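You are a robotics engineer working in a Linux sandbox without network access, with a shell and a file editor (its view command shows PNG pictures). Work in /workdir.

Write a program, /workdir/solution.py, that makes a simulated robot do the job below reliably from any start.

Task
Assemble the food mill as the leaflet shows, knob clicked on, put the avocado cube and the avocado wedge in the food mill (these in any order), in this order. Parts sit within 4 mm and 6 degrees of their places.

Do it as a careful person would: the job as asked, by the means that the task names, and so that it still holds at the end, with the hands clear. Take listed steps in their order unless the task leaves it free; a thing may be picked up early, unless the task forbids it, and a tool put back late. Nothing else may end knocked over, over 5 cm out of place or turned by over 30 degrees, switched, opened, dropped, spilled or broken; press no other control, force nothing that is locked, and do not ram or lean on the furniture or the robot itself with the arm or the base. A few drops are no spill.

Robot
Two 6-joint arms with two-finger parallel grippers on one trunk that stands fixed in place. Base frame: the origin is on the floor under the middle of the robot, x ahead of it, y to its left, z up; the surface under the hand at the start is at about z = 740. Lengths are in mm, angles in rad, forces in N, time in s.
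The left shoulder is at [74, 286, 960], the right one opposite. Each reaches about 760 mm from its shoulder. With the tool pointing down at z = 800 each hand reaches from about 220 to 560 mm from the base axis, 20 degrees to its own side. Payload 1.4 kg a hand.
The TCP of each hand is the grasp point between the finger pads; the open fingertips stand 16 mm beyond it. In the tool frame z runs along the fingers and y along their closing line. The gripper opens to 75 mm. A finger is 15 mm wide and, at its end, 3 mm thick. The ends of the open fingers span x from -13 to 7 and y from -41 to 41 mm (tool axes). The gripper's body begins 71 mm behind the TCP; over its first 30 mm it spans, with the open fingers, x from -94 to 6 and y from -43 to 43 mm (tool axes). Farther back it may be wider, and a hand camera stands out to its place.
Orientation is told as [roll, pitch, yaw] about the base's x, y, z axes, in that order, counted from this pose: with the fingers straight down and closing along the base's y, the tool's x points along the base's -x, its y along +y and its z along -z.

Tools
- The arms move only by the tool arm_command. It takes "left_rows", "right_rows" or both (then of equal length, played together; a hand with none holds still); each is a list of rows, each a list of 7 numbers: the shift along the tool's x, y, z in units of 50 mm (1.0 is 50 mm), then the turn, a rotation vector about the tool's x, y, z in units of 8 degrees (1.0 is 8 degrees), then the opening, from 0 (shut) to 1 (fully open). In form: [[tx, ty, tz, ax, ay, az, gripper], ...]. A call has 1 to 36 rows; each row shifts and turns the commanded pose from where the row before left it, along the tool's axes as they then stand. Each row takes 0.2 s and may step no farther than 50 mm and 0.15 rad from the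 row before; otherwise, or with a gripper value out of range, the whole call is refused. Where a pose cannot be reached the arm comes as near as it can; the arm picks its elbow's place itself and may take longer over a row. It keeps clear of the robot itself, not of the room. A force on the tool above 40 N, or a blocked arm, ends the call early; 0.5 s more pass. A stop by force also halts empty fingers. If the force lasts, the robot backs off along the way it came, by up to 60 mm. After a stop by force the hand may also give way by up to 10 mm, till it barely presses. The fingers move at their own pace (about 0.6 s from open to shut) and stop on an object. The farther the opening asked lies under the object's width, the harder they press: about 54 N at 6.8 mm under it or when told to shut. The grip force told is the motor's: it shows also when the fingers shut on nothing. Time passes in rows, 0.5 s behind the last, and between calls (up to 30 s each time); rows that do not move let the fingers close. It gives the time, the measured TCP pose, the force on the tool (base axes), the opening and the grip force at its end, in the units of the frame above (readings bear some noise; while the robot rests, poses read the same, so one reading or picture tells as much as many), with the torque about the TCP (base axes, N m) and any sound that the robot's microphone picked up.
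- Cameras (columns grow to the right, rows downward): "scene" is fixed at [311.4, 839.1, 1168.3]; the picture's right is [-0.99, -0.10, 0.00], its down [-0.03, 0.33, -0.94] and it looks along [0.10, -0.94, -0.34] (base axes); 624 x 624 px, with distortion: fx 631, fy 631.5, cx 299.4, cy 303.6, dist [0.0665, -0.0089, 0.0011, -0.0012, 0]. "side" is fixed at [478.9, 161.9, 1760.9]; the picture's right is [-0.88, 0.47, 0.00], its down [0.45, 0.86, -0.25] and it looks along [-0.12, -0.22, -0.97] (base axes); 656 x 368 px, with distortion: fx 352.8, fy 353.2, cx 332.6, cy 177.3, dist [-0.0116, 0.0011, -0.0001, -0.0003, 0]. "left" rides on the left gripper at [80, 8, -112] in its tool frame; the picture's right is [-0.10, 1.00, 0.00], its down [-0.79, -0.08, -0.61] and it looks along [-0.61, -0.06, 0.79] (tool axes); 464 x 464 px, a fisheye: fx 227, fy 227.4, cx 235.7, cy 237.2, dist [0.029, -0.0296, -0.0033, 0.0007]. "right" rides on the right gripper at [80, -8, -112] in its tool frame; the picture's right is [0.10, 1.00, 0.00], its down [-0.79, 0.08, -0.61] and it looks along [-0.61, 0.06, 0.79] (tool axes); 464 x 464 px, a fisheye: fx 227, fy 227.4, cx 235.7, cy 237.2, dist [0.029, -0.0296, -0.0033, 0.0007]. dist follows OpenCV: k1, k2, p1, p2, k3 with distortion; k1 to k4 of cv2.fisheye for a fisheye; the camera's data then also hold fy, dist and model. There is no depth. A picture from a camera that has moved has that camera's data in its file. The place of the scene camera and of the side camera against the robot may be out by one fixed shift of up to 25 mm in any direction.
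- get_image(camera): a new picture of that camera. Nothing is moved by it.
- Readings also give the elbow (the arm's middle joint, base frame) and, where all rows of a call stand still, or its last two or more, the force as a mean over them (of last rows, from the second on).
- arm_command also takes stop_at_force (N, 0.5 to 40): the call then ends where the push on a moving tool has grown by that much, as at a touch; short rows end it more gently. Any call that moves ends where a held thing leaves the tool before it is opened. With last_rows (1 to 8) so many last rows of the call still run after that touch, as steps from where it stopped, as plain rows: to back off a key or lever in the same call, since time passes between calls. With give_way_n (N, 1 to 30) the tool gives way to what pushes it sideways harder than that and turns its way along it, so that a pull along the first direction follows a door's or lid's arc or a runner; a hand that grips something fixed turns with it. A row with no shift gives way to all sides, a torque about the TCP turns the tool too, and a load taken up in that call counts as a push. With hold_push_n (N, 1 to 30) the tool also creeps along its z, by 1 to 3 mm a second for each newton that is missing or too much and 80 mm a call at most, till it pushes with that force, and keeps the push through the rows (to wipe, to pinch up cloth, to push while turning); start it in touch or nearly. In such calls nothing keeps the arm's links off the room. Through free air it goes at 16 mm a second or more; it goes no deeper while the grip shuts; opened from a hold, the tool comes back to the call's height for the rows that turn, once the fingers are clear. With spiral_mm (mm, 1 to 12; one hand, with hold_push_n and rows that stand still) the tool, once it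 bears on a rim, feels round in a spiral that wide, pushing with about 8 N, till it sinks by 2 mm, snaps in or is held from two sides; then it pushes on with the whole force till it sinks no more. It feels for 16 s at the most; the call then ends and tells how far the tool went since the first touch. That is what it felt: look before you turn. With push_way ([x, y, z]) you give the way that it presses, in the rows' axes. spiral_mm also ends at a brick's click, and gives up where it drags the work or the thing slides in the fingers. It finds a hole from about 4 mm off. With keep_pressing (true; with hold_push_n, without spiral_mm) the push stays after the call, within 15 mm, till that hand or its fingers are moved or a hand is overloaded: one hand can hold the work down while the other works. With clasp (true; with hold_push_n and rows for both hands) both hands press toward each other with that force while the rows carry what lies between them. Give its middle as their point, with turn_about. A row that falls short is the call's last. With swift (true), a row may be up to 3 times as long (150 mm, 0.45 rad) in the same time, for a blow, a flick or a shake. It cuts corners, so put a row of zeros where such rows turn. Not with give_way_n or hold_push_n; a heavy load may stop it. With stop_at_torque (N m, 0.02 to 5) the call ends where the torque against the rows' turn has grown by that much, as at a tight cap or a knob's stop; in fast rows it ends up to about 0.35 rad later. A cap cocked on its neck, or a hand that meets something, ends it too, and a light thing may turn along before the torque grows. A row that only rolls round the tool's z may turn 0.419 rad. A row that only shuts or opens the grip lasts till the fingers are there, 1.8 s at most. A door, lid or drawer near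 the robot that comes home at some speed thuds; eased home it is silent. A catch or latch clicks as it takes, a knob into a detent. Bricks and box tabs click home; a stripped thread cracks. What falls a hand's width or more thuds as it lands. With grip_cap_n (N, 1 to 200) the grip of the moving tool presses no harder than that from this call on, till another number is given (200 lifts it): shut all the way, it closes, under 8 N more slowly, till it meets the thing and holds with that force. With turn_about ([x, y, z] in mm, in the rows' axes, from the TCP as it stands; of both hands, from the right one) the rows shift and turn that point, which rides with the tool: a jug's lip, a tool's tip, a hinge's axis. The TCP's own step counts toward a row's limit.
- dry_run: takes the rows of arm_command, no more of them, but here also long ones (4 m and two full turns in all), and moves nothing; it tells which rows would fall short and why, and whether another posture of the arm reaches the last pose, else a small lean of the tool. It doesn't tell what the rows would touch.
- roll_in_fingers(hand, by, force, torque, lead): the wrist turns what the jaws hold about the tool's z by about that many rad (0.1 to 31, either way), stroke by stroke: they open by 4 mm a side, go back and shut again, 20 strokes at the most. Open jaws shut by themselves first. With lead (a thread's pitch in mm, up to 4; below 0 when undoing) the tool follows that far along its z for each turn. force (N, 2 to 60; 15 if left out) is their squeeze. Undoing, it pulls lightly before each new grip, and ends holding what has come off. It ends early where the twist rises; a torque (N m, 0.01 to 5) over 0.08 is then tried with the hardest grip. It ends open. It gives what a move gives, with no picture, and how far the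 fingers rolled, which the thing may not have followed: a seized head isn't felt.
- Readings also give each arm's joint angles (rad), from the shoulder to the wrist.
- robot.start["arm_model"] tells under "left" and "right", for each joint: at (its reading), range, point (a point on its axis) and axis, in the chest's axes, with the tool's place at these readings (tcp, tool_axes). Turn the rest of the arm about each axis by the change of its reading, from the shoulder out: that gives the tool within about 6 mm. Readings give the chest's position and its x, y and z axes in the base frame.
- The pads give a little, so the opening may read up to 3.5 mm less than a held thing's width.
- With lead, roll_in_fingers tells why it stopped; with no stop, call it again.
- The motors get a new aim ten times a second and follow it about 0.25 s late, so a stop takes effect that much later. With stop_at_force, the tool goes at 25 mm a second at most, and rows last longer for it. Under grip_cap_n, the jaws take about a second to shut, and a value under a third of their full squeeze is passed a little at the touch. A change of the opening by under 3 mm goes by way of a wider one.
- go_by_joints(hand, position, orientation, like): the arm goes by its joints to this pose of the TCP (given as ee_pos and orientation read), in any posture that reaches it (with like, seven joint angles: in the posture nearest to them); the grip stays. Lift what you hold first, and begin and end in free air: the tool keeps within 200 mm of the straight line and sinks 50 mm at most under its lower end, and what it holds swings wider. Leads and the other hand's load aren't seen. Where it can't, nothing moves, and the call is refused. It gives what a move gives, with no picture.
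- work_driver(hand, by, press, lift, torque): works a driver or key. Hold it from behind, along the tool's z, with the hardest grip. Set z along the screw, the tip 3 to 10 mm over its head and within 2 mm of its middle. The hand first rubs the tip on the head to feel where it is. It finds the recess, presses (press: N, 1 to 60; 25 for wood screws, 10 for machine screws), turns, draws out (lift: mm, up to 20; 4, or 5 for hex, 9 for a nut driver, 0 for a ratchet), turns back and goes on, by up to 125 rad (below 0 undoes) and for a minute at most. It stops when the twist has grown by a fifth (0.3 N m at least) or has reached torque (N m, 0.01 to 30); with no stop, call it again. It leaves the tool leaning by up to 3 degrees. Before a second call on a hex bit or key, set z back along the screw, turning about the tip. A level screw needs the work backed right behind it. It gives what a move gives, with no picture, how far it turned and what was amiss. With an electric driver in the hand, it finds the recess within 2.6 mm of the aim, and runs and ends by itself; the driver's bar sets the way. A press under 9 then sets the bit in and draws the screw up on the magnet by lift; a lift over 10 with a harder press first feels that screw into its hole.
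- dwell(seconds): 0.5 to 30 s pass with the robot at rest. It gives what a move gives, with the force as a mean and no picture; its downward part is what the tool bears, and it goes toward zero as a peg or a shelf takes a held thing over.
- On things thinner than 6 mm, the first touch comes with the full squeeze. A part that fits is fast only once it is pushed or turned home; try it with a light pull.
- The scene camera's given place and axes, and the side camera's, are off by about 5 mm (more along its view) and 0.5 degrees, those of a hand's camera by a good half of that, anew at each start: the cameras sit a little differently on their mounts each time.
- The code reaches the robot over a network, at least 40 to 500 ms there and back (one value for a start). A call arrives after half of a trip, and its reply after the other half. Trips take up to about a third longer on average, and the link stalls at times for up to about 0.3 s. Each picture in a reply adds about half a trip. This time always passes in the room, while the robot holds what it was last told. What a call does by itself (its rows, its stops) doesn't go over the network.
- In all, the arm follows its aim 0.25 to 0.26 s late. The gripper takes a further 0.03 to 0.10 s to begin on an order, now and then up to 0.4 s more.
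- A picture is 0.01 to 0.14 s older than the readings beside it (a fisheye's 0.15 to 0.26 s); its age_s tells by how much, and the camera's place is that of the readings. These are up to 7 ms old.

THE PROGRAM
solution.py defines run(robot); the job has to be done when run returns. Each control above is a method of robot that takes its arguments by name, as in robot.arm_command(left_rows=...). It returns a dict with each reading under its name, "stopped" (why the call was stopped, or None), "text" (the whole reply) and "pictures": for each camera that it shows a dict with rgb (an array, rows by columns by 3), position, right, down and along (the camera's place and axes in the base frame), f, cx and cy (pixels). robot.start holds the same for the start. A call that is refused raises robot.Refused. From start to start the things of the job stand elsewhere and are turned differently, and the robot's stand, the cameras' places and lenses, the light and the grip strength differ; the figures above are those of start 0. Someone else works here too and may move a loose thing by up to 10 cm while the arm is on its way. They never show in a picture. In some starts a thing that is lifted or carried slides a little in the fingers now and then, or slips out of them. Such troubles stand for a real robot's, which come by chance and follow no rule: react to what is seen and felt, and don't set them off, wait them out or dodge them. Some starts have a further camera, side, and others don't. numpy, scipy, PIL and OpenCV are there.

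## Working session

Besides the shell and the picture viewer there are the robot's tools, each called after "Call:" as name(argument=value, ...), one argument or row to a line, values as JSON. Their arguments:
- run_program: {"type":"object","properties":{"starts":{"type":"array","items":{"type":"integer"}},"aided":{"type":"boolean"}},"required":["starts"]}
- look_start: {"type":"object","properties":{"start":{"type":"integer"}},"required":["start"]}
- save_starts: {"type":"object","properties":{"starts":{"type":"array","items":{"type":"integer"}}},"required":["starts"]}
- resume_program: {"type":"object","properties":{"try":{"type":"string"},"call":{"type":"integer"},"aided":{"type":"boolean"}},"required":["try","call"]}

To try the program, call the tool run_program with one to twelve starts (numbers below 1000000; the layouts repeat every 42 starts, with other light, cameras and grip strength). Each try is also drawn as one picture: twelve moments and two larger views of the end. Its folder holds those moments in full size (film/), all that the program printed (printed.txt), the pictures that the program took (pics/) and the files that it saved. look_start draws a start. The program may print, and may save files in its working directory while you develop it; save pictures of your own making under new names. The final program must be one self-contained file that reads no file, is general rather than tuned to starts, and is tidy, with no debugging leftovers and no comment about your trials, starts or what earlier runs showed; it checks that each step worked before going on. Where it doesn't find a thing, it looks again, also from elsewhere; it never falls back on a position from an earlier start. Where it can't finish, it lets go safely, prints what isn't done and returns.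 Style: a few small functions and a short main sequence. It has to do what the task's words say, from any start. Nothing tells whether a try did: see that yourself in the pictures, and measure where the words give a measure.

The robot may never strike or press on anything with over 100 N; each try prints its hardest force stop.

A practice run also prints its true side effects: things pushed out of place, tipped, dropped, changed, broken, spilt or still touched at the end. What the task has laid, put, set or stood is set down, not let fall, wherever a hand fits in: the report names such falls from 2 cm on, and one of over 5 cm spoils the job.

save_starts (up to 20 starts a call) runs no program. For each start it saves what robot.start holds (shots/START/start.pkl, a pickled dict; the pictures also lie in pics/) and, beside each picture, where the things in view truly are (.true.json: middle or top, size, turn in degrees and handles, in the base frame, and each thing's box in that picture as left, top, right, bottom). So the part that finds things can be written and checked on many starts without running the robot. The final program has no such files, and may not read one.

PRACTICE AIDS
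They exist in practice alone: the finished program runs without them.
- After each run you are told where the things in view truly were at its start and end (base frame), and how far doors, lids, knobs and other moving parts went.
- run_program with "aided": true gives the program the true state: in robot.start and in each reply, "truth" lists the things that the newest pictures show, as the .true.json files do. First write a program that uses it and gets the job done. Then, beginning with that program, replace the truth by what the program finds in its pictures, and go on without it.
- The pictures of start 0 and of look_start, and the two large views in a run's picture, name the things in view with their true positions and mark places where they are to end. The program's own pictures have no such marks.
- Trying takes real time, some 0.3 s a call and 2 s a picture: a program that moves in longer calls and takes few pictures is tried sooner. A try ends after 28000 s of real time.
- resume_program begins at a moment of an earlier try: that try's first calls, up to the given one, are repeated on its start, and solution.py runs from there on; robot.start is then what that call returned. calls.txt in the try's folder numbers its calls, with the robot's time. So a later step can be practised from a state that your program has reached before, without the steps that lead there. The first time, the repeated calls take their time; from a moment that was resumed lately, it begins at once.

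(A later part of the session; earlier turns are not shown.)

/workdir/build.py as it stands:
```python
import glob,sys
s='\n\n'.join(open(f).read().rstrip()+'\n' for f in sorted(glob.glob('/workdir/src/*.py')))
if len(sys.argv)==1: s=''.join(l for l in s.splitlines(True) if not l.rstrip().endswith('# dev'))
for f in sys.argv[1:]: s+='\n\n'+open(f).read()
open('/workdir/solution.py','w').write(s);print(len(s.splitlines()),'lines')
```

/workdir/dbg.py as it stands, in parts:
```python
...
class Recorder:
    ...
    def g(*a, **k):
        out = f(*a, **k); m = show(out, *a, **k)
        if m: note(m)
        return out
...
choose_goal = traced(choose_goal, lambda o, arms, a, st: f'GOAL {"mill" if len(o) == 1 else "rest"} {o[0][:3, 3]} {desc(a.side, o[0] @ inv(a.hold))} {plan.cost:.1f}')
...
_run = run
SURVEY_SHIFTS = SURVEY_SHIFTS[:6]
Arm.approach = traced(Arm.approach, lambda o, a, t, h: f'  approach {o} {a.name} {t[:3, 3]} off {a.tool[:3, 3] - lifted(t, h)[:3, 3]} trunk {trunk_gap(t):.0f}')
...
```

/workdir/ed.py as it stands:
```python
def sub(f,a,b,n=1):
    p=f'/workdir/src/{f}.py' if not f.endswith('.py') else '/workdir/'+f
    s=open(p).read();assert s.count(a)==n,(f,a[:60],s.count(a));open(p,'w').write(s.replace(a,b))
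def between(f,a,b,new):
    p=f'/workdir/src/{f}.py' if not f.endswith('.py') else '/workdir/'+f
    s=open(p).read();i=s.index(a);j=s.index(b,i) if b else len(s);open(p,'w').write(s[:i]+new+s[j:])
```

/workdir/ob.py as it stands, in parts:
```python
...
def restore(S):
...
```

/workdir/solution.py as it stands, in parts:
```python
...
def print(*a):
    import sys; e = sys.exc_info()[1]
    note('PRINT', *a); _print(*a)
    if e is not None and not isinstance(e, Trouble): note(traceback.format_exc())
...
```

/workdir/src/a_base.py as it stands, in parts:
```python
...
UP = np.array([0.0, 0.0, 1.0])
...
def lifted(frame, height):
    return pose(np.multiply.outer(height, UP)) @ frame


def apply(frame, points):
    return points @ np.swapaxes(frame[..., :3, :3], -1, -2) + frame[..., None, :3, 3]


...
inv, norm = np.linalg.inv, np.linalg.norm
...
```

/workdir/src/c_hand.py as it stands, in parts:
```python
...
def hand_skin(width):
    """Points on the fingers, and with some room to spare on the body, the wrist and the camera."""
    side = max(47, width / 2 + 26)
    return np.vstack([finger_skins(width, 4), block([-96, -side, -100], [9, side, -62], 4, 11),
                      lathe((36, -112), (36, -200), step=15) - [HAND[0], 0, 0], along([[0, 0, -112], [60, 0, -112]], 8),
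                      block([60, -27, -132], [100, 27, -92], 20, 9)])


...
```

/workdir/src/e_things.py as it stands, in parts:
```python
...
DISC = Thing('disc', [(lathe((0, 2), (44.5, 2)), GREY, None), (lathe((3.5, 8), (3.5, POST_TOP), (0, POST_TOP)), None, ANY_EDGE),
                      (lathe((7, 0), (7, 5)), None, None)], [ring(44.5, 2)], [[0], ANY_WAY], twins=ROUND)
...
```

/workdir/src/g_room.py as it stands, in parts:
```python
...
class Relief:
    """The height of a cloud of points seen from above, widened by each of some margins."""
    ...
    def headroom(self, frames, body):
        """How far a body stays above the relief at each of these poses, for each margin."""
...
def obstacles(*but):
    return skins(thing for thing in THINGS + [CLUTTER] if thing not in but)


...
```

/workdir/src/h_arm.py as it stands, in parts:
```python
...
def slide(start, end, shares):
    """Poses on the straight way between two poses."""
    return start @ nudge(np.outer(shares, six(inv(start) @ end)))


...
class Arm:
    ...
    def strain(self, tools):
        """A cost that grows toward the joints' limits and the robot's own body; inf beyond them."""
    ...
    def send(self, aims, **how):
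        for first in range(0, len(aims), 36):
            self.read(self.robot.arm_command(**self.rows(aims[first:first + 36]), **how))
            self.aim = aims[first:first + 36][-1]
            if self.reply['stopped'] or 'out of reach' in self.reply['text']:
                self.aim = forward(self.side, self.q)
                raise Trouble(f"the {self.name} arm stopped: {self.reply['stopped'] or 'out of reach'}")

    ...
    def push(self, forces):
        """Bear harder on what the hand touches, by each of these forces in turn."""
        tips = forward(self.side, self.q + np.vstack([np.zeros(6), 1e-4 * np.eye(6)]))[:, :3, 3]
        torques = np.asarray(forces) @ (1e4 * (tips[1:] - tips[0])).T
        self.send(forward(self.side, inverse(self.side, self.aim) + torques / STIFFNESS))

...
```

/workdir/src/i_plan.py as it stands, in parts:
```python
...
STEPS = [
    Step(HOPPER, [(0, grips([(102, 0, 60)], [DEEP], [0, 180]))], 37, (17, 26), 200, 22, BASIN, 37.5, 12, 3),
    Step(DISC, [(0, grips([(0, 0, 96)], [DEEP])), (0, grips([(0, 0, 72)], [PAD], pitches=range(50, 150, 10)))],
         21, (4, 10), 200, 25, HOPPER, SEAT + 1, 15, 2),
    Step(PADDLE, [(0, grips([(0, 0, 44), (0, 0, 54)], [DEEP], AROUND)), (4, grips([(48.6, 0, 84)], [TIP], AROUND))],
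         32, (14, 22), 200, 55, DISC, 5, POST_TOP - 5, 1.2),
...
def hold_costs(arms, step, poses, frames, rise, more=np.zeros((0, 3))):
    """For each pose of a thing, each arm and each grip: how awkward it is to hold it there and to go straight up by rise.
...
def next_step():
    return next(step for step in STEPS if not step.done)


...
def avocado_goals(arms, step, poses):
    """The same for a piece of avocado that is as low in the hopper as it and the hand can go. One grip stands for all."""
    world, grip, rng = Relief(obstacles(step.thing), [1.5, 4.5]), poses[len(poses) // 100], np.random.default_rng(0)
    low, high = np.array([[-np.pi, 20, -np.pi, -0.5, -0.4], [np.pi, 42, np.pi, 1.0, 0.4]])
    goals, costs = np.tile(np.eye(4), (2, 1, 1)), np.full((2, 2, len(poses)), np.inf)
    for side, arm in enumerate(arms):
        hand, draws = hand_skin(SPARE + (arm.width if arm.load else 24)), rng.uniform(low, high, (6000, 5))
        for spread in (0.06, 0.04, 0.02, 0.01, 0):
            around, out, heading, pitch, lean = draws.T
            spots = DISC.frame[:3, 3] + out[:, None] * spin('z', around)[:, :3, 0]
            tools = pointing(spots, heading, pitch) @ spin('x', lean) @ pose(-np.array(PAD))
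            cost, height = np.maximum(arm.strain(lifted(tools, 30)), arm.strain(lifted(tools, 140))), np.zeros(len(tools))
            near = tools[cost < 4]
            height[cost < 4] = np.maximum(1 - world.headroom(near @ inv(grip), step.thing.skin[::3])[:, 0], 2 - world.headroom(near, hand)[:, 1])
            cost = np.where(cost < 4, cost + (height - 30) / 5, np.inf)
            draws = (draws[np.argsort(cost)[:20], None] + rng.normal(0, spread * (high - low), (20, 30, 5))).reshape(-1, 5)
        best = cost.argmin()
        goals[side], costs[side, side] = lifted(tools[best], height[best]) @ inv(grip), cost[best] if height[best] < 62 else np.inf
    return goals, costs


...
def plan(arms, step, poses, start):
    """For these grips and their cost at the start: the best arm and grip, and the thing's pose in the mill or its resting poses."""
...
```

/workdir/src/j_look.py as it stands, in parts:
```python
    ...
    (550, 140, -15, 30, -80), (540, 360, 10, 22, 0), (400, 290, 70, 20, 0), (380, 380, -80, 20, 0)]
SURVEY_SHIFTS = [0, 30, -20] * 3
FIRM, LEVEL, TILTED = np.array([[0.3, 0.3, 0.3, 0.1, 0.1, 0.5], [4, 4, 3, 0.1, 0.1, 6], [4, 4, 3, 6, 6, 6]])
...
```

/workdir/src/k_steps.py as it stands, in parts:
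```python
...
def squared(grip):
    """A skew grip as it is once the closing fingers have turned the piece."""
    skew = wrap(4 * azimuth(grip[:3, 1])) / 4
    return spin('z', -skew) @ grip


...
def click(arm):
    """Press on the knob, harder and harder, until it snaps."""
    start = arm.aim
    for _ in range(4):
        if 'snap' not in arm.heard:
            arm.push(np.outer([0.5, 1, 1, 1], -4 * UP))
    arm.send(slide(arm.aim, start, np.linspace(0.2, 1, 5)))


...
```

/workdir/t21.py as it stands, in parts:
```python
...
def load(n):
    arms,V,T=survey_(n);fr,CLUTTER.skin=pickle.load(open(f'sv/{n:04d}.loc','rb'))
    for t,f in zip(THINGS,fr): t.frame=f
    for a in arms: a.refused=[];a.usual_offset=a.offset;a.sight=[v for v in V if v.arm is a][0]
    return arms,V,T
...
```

View /workdir/v/a.png

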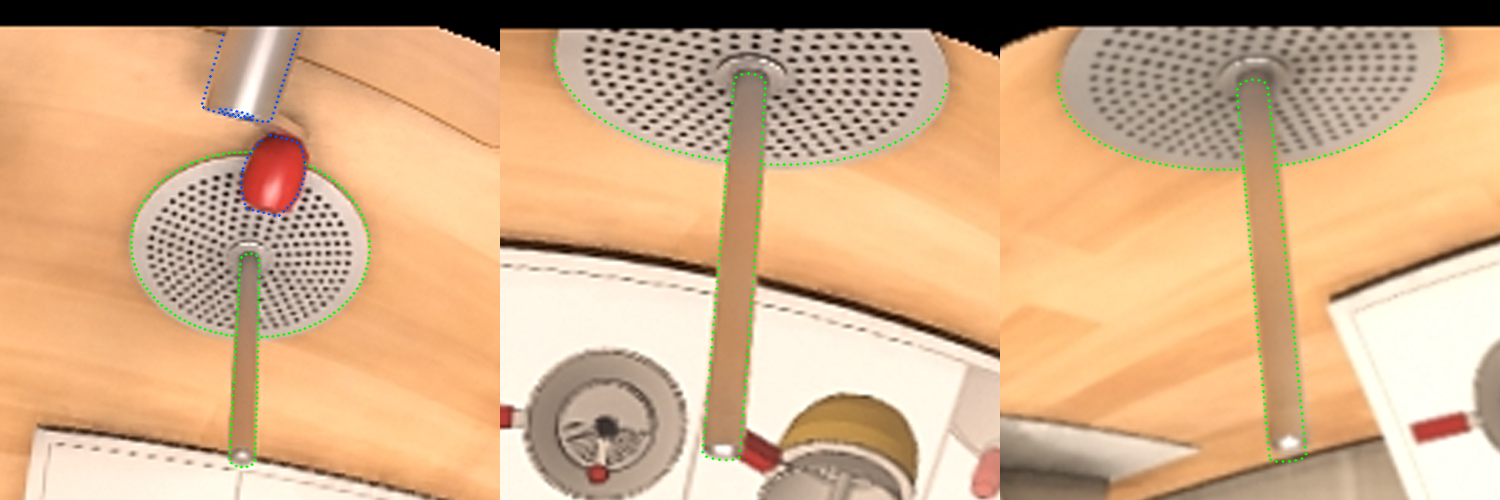

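```bash
cd /workdir; python3 - <<'E'
import pickle,numpy as np
f=open('runs/032_start9/rec.pk','rb')
while 1:
    n,name,k,r=pickle.load(f)
    if n==103: break
rows=k['right_rows']
open('solution.py','w').write(f'''
ROWS={rows!r}
def run(robot):
    for row in ROWS[:16]:
        r=robot.arm_command(right_rows=[row])
        print(r['right_ee_pos'],r['right_width'],r['right_wrist_force'],r['stopped'],r.get('heard'),[(x['centre'],x['tilt']) for x in r['truth'] if x['name'] in('sieve disc','crank paddle')])
''')
print(np.round(np.array(rows)[:,:6]*[50,50,50,8,8,8],1))
E
sed -n 98,106p runs/032_start9/calls.txt | cut -c1-200
```

```text
[[  0.7  -0.4  -1.8  -0.    0.4   0. ]
 [  0.8  -0.5  -1.8  -0.    0.5   0. ]
 [  0.8  -0.4  -1.8  -0.    0.4   0. ]
 [ -7.3  -0.4 -11.9  -0.    0.   -0. ]
 [ -7.3  -0.4 -11.9   0.    0.    0. ]
 [ -7.3  -0.4 -11.9  -0.   -0.   -0. ]
 [ -7.3  -0.4 -11.9   0.    0.    0. ]
 [ -0.3  23.3  -7.5  -1.1  -0.2  -2. ]
 [ -3.3  20.1 -11.3  -1.   -0.8  -1.8]
 [ -8.5  14.6 -17.7  -0.8  -1.9  -1.3]
 [ -8.3  14.6 -17.8  -0.8  -1.9  -1.2]
 [ -0.8  22.2  -9.   -1.3  -0.4  -1.9]
 [  1.6  23.4  -6.   -1.4   0.   -2. ]
 [  4.9  23.9  -1.5  -1.4   0.7  -2.1]
 [  2.3  23.4  -5.6  -1.4   0.1  -2.1]
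 [  5.1  23.8  -1.6  -1.4   0.7  -2.1]
 [  2.6  23.3  -5.7  -1.4   0.1  -2.1]
 [  7.4   0.6  11.9   0.    1.4  -0.1]
 [  7.8   0.6  12.    0.   -0.    0. ]
 [  7.8   0.6  12.   -0.    0.   -0. ]
 [  7.8   0.6  12.   -0.    0.    0. ]
 [ -0.    0.    0.   -0.    0.    0. ]
 [ -0.    0.    0.   -0.    0.    0. ]]
98 212.2 s arm_command
99 213.6 s arm_command
100 215.1 s arm_command
101 216.5 s arm_command
102 216.9 s dry_run
103 220.0 s arm_command
104 221.6 s dwell
105 223.7 s arm_command
106 225.6 s arm_command
```

Call:
resume_program(
  try="032_start9",
  call=102,
  aided=true,
)

```text
start 9: the program ran to its end; ended at 229 s after 16 calls; force stops 0; side effects: none; picture: runs/033_start9/film.png
truly, at the start (base frame, mm): yellow pudding basin middle [445.0, 29.0, 776.0], turned 16.0 degrees; mill hopper middle [452.0, 248.0, 774.0], turned -164.0 degrees; sieve disc middle [586.0, -154.0, 793.0], turned -98.0 degrees; crank paddle middle [497.0, -181.0, 773.0], turned 51.0 degrees; coil spring middle [301.0, 3.0, 750.0], turned 105.0 degrees; lock knob middle [624.0, 38.0, 749.0], turned 31.0 degrees; avocado cube middle [320.0, -206.0, 756.0], turned 97.0 degrees; food mill top [488.0, 259.0, 765.0], turned 106.0 degrees; avocado wedge middle [307.0, -149.0, 756.0], turned 109.0 degrees; blue tasting dish middle [314.0, -178.0, 744.0], turned 103.0 degrees; oak peg board middle [450.0, -172.0, 757.0], turned -90.0 degrees; condensed milk tin middle [347.0, -375.0, 773.0], turned -90.0 degrees; sprinkles jar middle [432.0, -375.0, 777.0], turned -90.0 degrees; chocolate tub middle [557.0, -297.0, 767.0], turned -90.0 degrees; vanilla bottle middle [510.0, -383.0, 781.0], turned -90.0 degrees; wafer box middle [590.0, -383.0, 780.0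], turned -90.0 degrees
truly, at the end (base frame, mm): yellow pudding basin middle [445.0, 29.0, 776.0], turned 16.0 degrees; mill hopper middle [427.0, 62.0, 810.0], turned 118.0 degrees; sieve disc middle [595.0, -145.0, 793.0], turned -94.0 degrees; crank paddle middle [489.0, -183.0, 773.0], turned 52.0 degrees; coil spring middle [301.0, 3.0, 750.0], turned 105.0 degrees; lock knob middle [624.0, 38.0, 749.0], turned 31.0 degrees; avocado cube middle [320.0, -206.0, 756.0], turned 97.0 degrees; food mill top [445.0, 28.0, 802.0], turned 28.0 degrees; avocado wedge middle [307.0, -149.0, 756.0], turned 109.0 degrees; oak peg board middle [450.0, -172.0, 757.0], turned -90.0 degrees; blue tasting dish middle [314.0, -178.0, 744.0], turned 103.0 degrees; food mill leaflet middle [786.0, 1.0, 873.0], turned -83.0 degrees; churn bridge middle [555.0, 533.0, 759.0], turned 0.0 degrees; chocolate tub middle [557.0, -297.0, 767.0], turned -90.0 degrees; bridge rest middle [555.0, 533.0, 747.0], turned 0.0 degrees; can lid middle [480.0, 620.0, 752.0], turned -90.0 degrees
truly, parts that move: brown carton left bottom flap turns from 90 (shut) to 0 (open) degrees: 0 at the start, 0 to 0 on the way, 0 at the end; brown carton front bottom flap turns from 90 (shut) to 0 (open) degrees: 0 at the start, 0 to 0 on the way, 0 at the end; brown carton left wall turns from 90 (shut) to 0 (open) degrees: 2 at the start, 2 to 2 on the way, 2 at the end; brown carton left top flap turns from 90 (shut) to 0 (open) degrees: 0 at the start, 0 to 0 on the way, 0 at the end
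[575.3, -155.6, 853.1] 7.0 [-0.3, -0.3, -1.5] None None [([578.0, -154.0, 809.0], 2), ([487.0, -186.0, 781.0], 55)]
[574.6, -156.1, 854.6] 7.0 [-2.7, -1.8, -2.8] None None [([577.0, -154.0, 810.0], 2), ([486.0, -186.0, 782.0], 54)]
[573.2, -155.3, 856.9] 7.0 [7.7, 1.8, -2.6] None None [([576.0, -154.0, 812.0], 2), ([485.0, -187.0, 782.0], 53)]
[571.5, -156.8, 868.4] 7.0 [-1.1, 0.1, -2.2] None None [([574.0, -155.0, 824.0], 3), ([480.0, -189.0, 787.0], 47)]
[571.6, -156.6, 881.3] 7.0 [-1.6, -0.6, -1.9] None None [([574.0, -155.0, 837.0], 3), ([477.0, -192.0, 790.0], 41)]
[572.6, -156.0, 895.7] 8.1 [-1.2, -1.1, -2.5] None None [([593.0, -149.0, 806.0], 5), ([486.0, -184.0, 781.0], 55)]
[576.0, -156.2, 915.1] 0.0 [1.6, -0.6, 0.4] stopped in row 1 (right hand): the held thing left the tool; the commanded pose is now the measured one None [([595.0, -145.0, 793.0], 0), ([489.0, -183.0, 773.0], 65)]
[567.0, -134.2, 917.8] 0.0 [4.7, 1.1, 0.8] None None [([595.0, -145.0, 793.0], 0), ([489.0, -183.0, 773.0], 65)]
[557.1, -116.3, 928.6] 0.0 [-3.0, -1.9, -1.5] None None [([595.0, -145.0, 793.0], 0), ([489.0, -183.0, 773.0], 65)]
[549.7, -103.2, 948.2] 0.0 [0.4, 0.0, -0.7] None None [([595.0, -145.0, 793.0], 0), ([489.0, -183.0, 773.0], 65)]
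[540.6, -88.3, 967.4] 0.0 [-6.1, -2.1, -2.4] None None [([595.0, -145.0, 793.0], 0), ([489.0, -183.0, 773.0], 65)]
[529.2, -70.5, 973.0] 0.0 [5.6, 2.4, 0.3] None None [([595.0, -145.0, 793.0], 0), ([489.0, -183.0, 773.0], 65)]
[513.1, -51.6, 979.5] 0.0 [7.3, 3.5, 2.1] None None [([595.0, -145.0, 793.0], 0), ([489.0, -183.0, 773.0], 65)]
[497.9, -33.3, 977.0] 0.0 [4.1, 1.8, 1.3] None None [([595.0, -145.0, 793.0], 0), ([489.0, -183.0, 773.0], 65)]
[481.0, -15.1, 978.7] 0.0 [3.8, 3.2, 2.2] None None [([595.0, -145.0, 793.0], 0), ([489.0, -183.0, 773.0], 65)]
[464.9, 1.8, 977.8] 0.0 [2.4, 1.8, 0.9] None None [([595.0, -145.0, 793.0], 0), ([489.0, -183.0, 773.0], 65)]
```

```bash
cd /workdir; export OMP_NUM_THREADS=1 OPENBLAS_NUM_THREADS=1; cat > t51.py <<'E'
from ob import *
from multiprocessing import Pool
def job(f):
    cv2.setNumThreads(1);out=f[5:17]
    for s in sorted(glob.glob(f+'/state*.pk'),key=lambda s:int(s.split('state')[1][:-3])):
        arms=restore(pickle.load(open(s,'rb')))
        if all(x.done for x in STEPS) or next_step().base or any(a.load for a in arms): continue
        st=next_step()
        for a in arms: a.refused=[]
        st.doubt=st.doubt.copy()
        frames=st.thing.frame@st.thing.twins
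        start = hold_costs(arms, st, st.poses, frames, 60) + st.doubt
        try: side, grip, goals = plan(arms, st, st.poses, start.min(0))
        except Trouble as e: out+=' FAIL';continue
        a=arms[side];a.load=st.thing;a.hold=inv(squared(st.poses[grip]));a.width=np.ptp(apply(a.hold,st.thing.skin)[:,1])
        try: g=choose_goal(arms,a,st)
        except Trouble as e: out+=' FAIL2';continue
        R=Relief(obstacles(st.thing),[1.5,4.5,7.5]);c=apply(g[0],st.thing.middle[None])[0]-DISC.frame[:3,3]
        out+=f' | {st.thing.name[-5:]} n{len(g)} c{plan.cost:.1f} w{a.width:.0f} r{norm(c[:2]):.0f} z{c[2]:.0f} {R.headroom(g[0],st.thing.skin).round()} {R.headroom(g[0]@inv(a.hold),hand_skin(a.width+12)).round()}'
    return out
if __name__=='__main__':
    with Pool(2) as p:
        for l in p.imap(job,sorted(sum((glob.glob(f'runs/{r}*') for r in sys.argv[1:]),[]))): print(l,flush=True)
E
time python3 t51.py 030 031 032
python3 - <<'E'
from ed import *
sub('i_plan','Relief(obstacles(step.thing), [1.5, 4.5])','Relief(obstacles(step.thing), [1.5, 4.5, 7.5])')
between('i_plan','            cost, height = np.maximum(arm.strain(lifted(tools, 30))','            draws = (draws[','''            cost = np.maximum(arm.strain(lifted(tools, 30)), arm.strain(lifted(tools, 140)))
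            draws, tools, cost = (each[np.argsort(cost)[:max(np.sum(cost < 4), 1)]] for each in (draws, tools, cost))
            needs = np.maximum([1, -7, -15] - world.headroom(tools @ inv(grip), step.thing.skin[::3]), [2, 2, -10] - world.headroom(tools, hand))
            height = needs[:, :2].max(1)
            cost += (height - 30) / 5 + 1.5 * (needs[:, 2] > height)
''')
between('k_steps','''    for _ in range(4):
        if 'snap' not''','    arm.send(slide(arm.aim, start','''    with contextlib.suppress(Trouble):
        for _ in range(4):
            if 'snap' not in arm.heard:
                arm.push(np.outer([0.5, 1, 1, 1], -4 * UP))
''')
E
time python3 t51.py 030 031 032
```

```text
030_start1 | wedge n1 c0.8 w47 r26 z33 [ 10. -88. -90.] [ 4.  2. -3.] |  cube n1 c1.9 w23 r35 z35 [  0. -77. -83.] [ 4.  2. -4.]
030_start2 | wedge n1 c0.9 w47 r27 z33 [-82. -87. -88.] [ 7.  2. -3.] |  cube n1 c1.8 w30 r39 z35 [  2.  -3. -10.] [  5.   2. -11.]
030_start28
030_start38 | wedge n1 c1.2 w47 r29 z35 [  2. -83. -86.] [ 6.  2. -5.] |  cube n1 c1.9 w30 r36 z35 [ 0. -2. -3.] [  7.   3. -12.]
030_start4 | wedge n1 c0.9 w47 r27 z32 [ 11. -85. -87.] [ 2.  2. -5.] |  cube n1 c2.1 w30 r34 z36 [ 0. -2. -3.] [ 5.  2. -3.]
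030_start7
031_start13 | wedge n1 c0.7 w47 r27 z32 [  1. -86. -88.] [ 3.  2. -3.] |  cube n1 c1.7 w23 r33 z34 [  1.  -1. -86.] [  6.   4. -25.]
031_start28 | wedge n1 c1.7 w47 r25 z35 [  6. -82. -85.] [ 6.  2. -3.] |  cube n1 c1.7 w23 r31 z34 [  1. -83. -86.] [ 5.  2. -4.]
031_start49
031_start7
032_start10 | wedge n1 c0.3 w47 r25 z30 [  1. -90. -91.] [ 4.  2. -5.] |  cube n1 c1.2 w23 r33 z32 [  2.  -5. -89.] [  5.   2. -15.]
032_start49 | wedge n1 c2.4 w47 r25 z39 [  9. -79. -81.] [ 5.  2. -3.] |  cube n1 c0.4 w23 r31 z27 [ -1. -85. -93.] [  4.   3. -52.]
032_start7 | wedge n1 c3.0 w47 r27 z42 [ 10. -74. -77.] [ 6.  2. -1.] |  cube n1 c0.7 w23 r32 z28 [  3. -86. -93.] [  4.   2. -67.]
032_start9 | wedge n1 c0.7 w47 r27 z32 [  8. -84. -86.] [ 7.  2. -5.] |  cube n1 c0.9 w30 r28 z30 [ 12.  -1. -89.] [ 4.  2. -9.]
030_start1 | wedge n1 c1.8 w47 r32 z38 [15. 11.  3.] [ 4.  2. -5.] |  cube n1 c2.3 w23 r38 z37 [  1.  -6. -13.] [ 6.  2. -4.]
030_start2 | wedge n1 c2.3 w47 r33 z40 [13. 12.  7.] [ 7.  2. -4.] |  cube n1 c2.0 w30 r36 z36 [ 0. -4. -6.] [ 3.  2. -3.]
030_start28
030_start38 | wedge n1 c2.6 w47 r34 z41 [10. 10.  7.] [ 6.  2. -4.] |  cube n1 c1.9 w30 r35 z35 [ 0. -2. -3.] [ 4.  3. -4.]
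030_start4 | wedge n1 c1.8 w47 r33 z37 [15. 12.  5.] [ 6.  2. -6.] |  cube n1 c1.9 w30 r34 z35 [-1. -2. -4.] [ 4.  3. -4.]
030_start7
031_start13 | wedge n1 c2.1 w47 r32 z39 [10.  9.  5.] [ 3.  2. -9.] |  cube n1 c1.9 w23 r37 z35 [  0.  -5. -10.] [ 7.  2. -7.]
031_start28 | wedge n1 c2.7 w47 r31 z41 [ 12.  12. -73.] [ 6.  2. -3.] |  cube n1 c2.1 w23 r36 z35 [ 1. -3. -9.] [ 6.  2. -5.]
031_start49
031_start7
032_start10 | wedge n1 c1.5 w47 r31 z36 [8. 7. 6.] [ 7.  2. -5.] |  cube n1 c1.9 w23 r35 z35 [-0. -2. -7.] [ 6.  2. -2.]
032_start49 | wedge n1 c3.4 w47 r32 z45 [14. 14. 13.] [ 5.  2. -3.] |  cube n1 c1.2 w23 r34 z31 [ 1. -2. -9.] [ 7.  2. -4.]
032_start7 | wedge n1 c3.9 w47 r33 z46 [15. 15. 13.] [ 5.  2. -4.] |  cube n1 c1.9 w23 r36 z35 [  1.  -5. -11.] [ 7.  2. -3.]
032_start9 | wedge n1 c2.1 w47 r34 z39 [9. 9. 6.] [ 6.  2. -7.] |  cube n1 c0.9 w30 r32 z30 [ 6. -6. -9.] [ 7.  2. -6.]
real	0m30.785s
user	0m56.126s
sys	0m1.029s

real	0m33.647s
user	1m1.733s
sys	0m0.875s
```

```bash
cd /workdir; export OMP_NUM_THREADS=1 OPENBLAS_NUM_THREADS=1; python3 - <<'E'
from ed import *
sub('i_plan','''np.maximum([1, -7, -15] - world.headroom(tools @ inv(grip), step.thing.skin[::3]), [2, 2, -10] - world.headroom(tools, hand))''',
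'''[1, -6, -15] - np.minimum(world.headroom(tools @ inv(grip), step.thing.skin[::3]), world.headroom(tools, hand) - 2)''')
sub('j_look','[0, 30, -20] * 3','[0, 30, -20] * 4')
sub('dbg.py','SURVEY_SHIFTS[:6]','SURVEY_SHIFTS[:7]')
E
python3 t51.py 030 031 032; python3 build.py dbg.py
```

```text
030_start1 | wedge n1 c1.0 w47 r32 z34 [10.  6. -1.] [ 3. -3. -8.] |  cube n1 c2.1 w23 r37 z37 [  1.  -6. -11.] [  4.  -2. -13.]
030_start2 | wedge n1 c1.3 w47 r32 z35 [7. 6. 2.] [ 3. -3. -9.] |  cube n1 c2.0 w23 r37 z36 [  0.  -7. -14.] [ 3. -2. -8.]
030_start28
030_start38 | wedge n1 c1.6 w47 r35 z36 [3. 3. 2.] [  3.  -4. -11.] |  cube n1 c1.8 w30 r37 z35 [ 1. -2. -7.] [ 3. -4. -8.]
030_start4 | wedge n1 c1.1 w47 r32 z33 [11.  5.  1.] [  3.  -3. -10.] |  cube n1 c1.6 w30 r35 z34 [-1. -3. -4.] [ 3. -4. -9.]
030_start7
031_start13 | wedge n1 c1.2 w47 r32 z34 [4. 4. 2.] [  3.  -4. -11.] |  cube n1 c1.6 w23 r37 z34 [ 1. -4. -9.] [ 3. -2. -8.]
031_start28 | wedge n1 c2.1 w47 r32 z38 [11. 10.  6.] [ 3. -2. -9.] |  cube n1 c1.8 w23 r37 z35 [ -0.  -6. -12.] [ 3. -2. -9.]
031_start49
031_start7
032_start10 | wedge n1 c0.7 w47 r32 z32 [4. 4. 1.] [  3.  -4. -11.] |  cube n1 c1.8 w23 r36 z34 [ -2.  -4. -10.] [  3.  -3. -10.]
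032_start49 | wedge n1 c2.9 w47 r33 z41 [11. 10.  6.] [ 3. -4. -9.] |  cube n1 c0.7 w23 r33 z29 [  1.  -4. -72.] [ 3. -1. -7.]
032_start7 | wedge n1 c3.4 w47 r33 z45 [14. 13.  9.] [ 3. -1. -6.] |  cube n1 c1.3 w23 r35 z32 [ -1.  -6. -11.] [ 3. -0. -4.]
032_start9 | wedge n1 c1.4 w47 r34 z36 [6. 5. 1.] [  3.  -4. -11.] |  cube n1 c0.3 w30 r34 z27 [  1.  -6. -11.] [ 3. -2. -8.]
1809 lines
```

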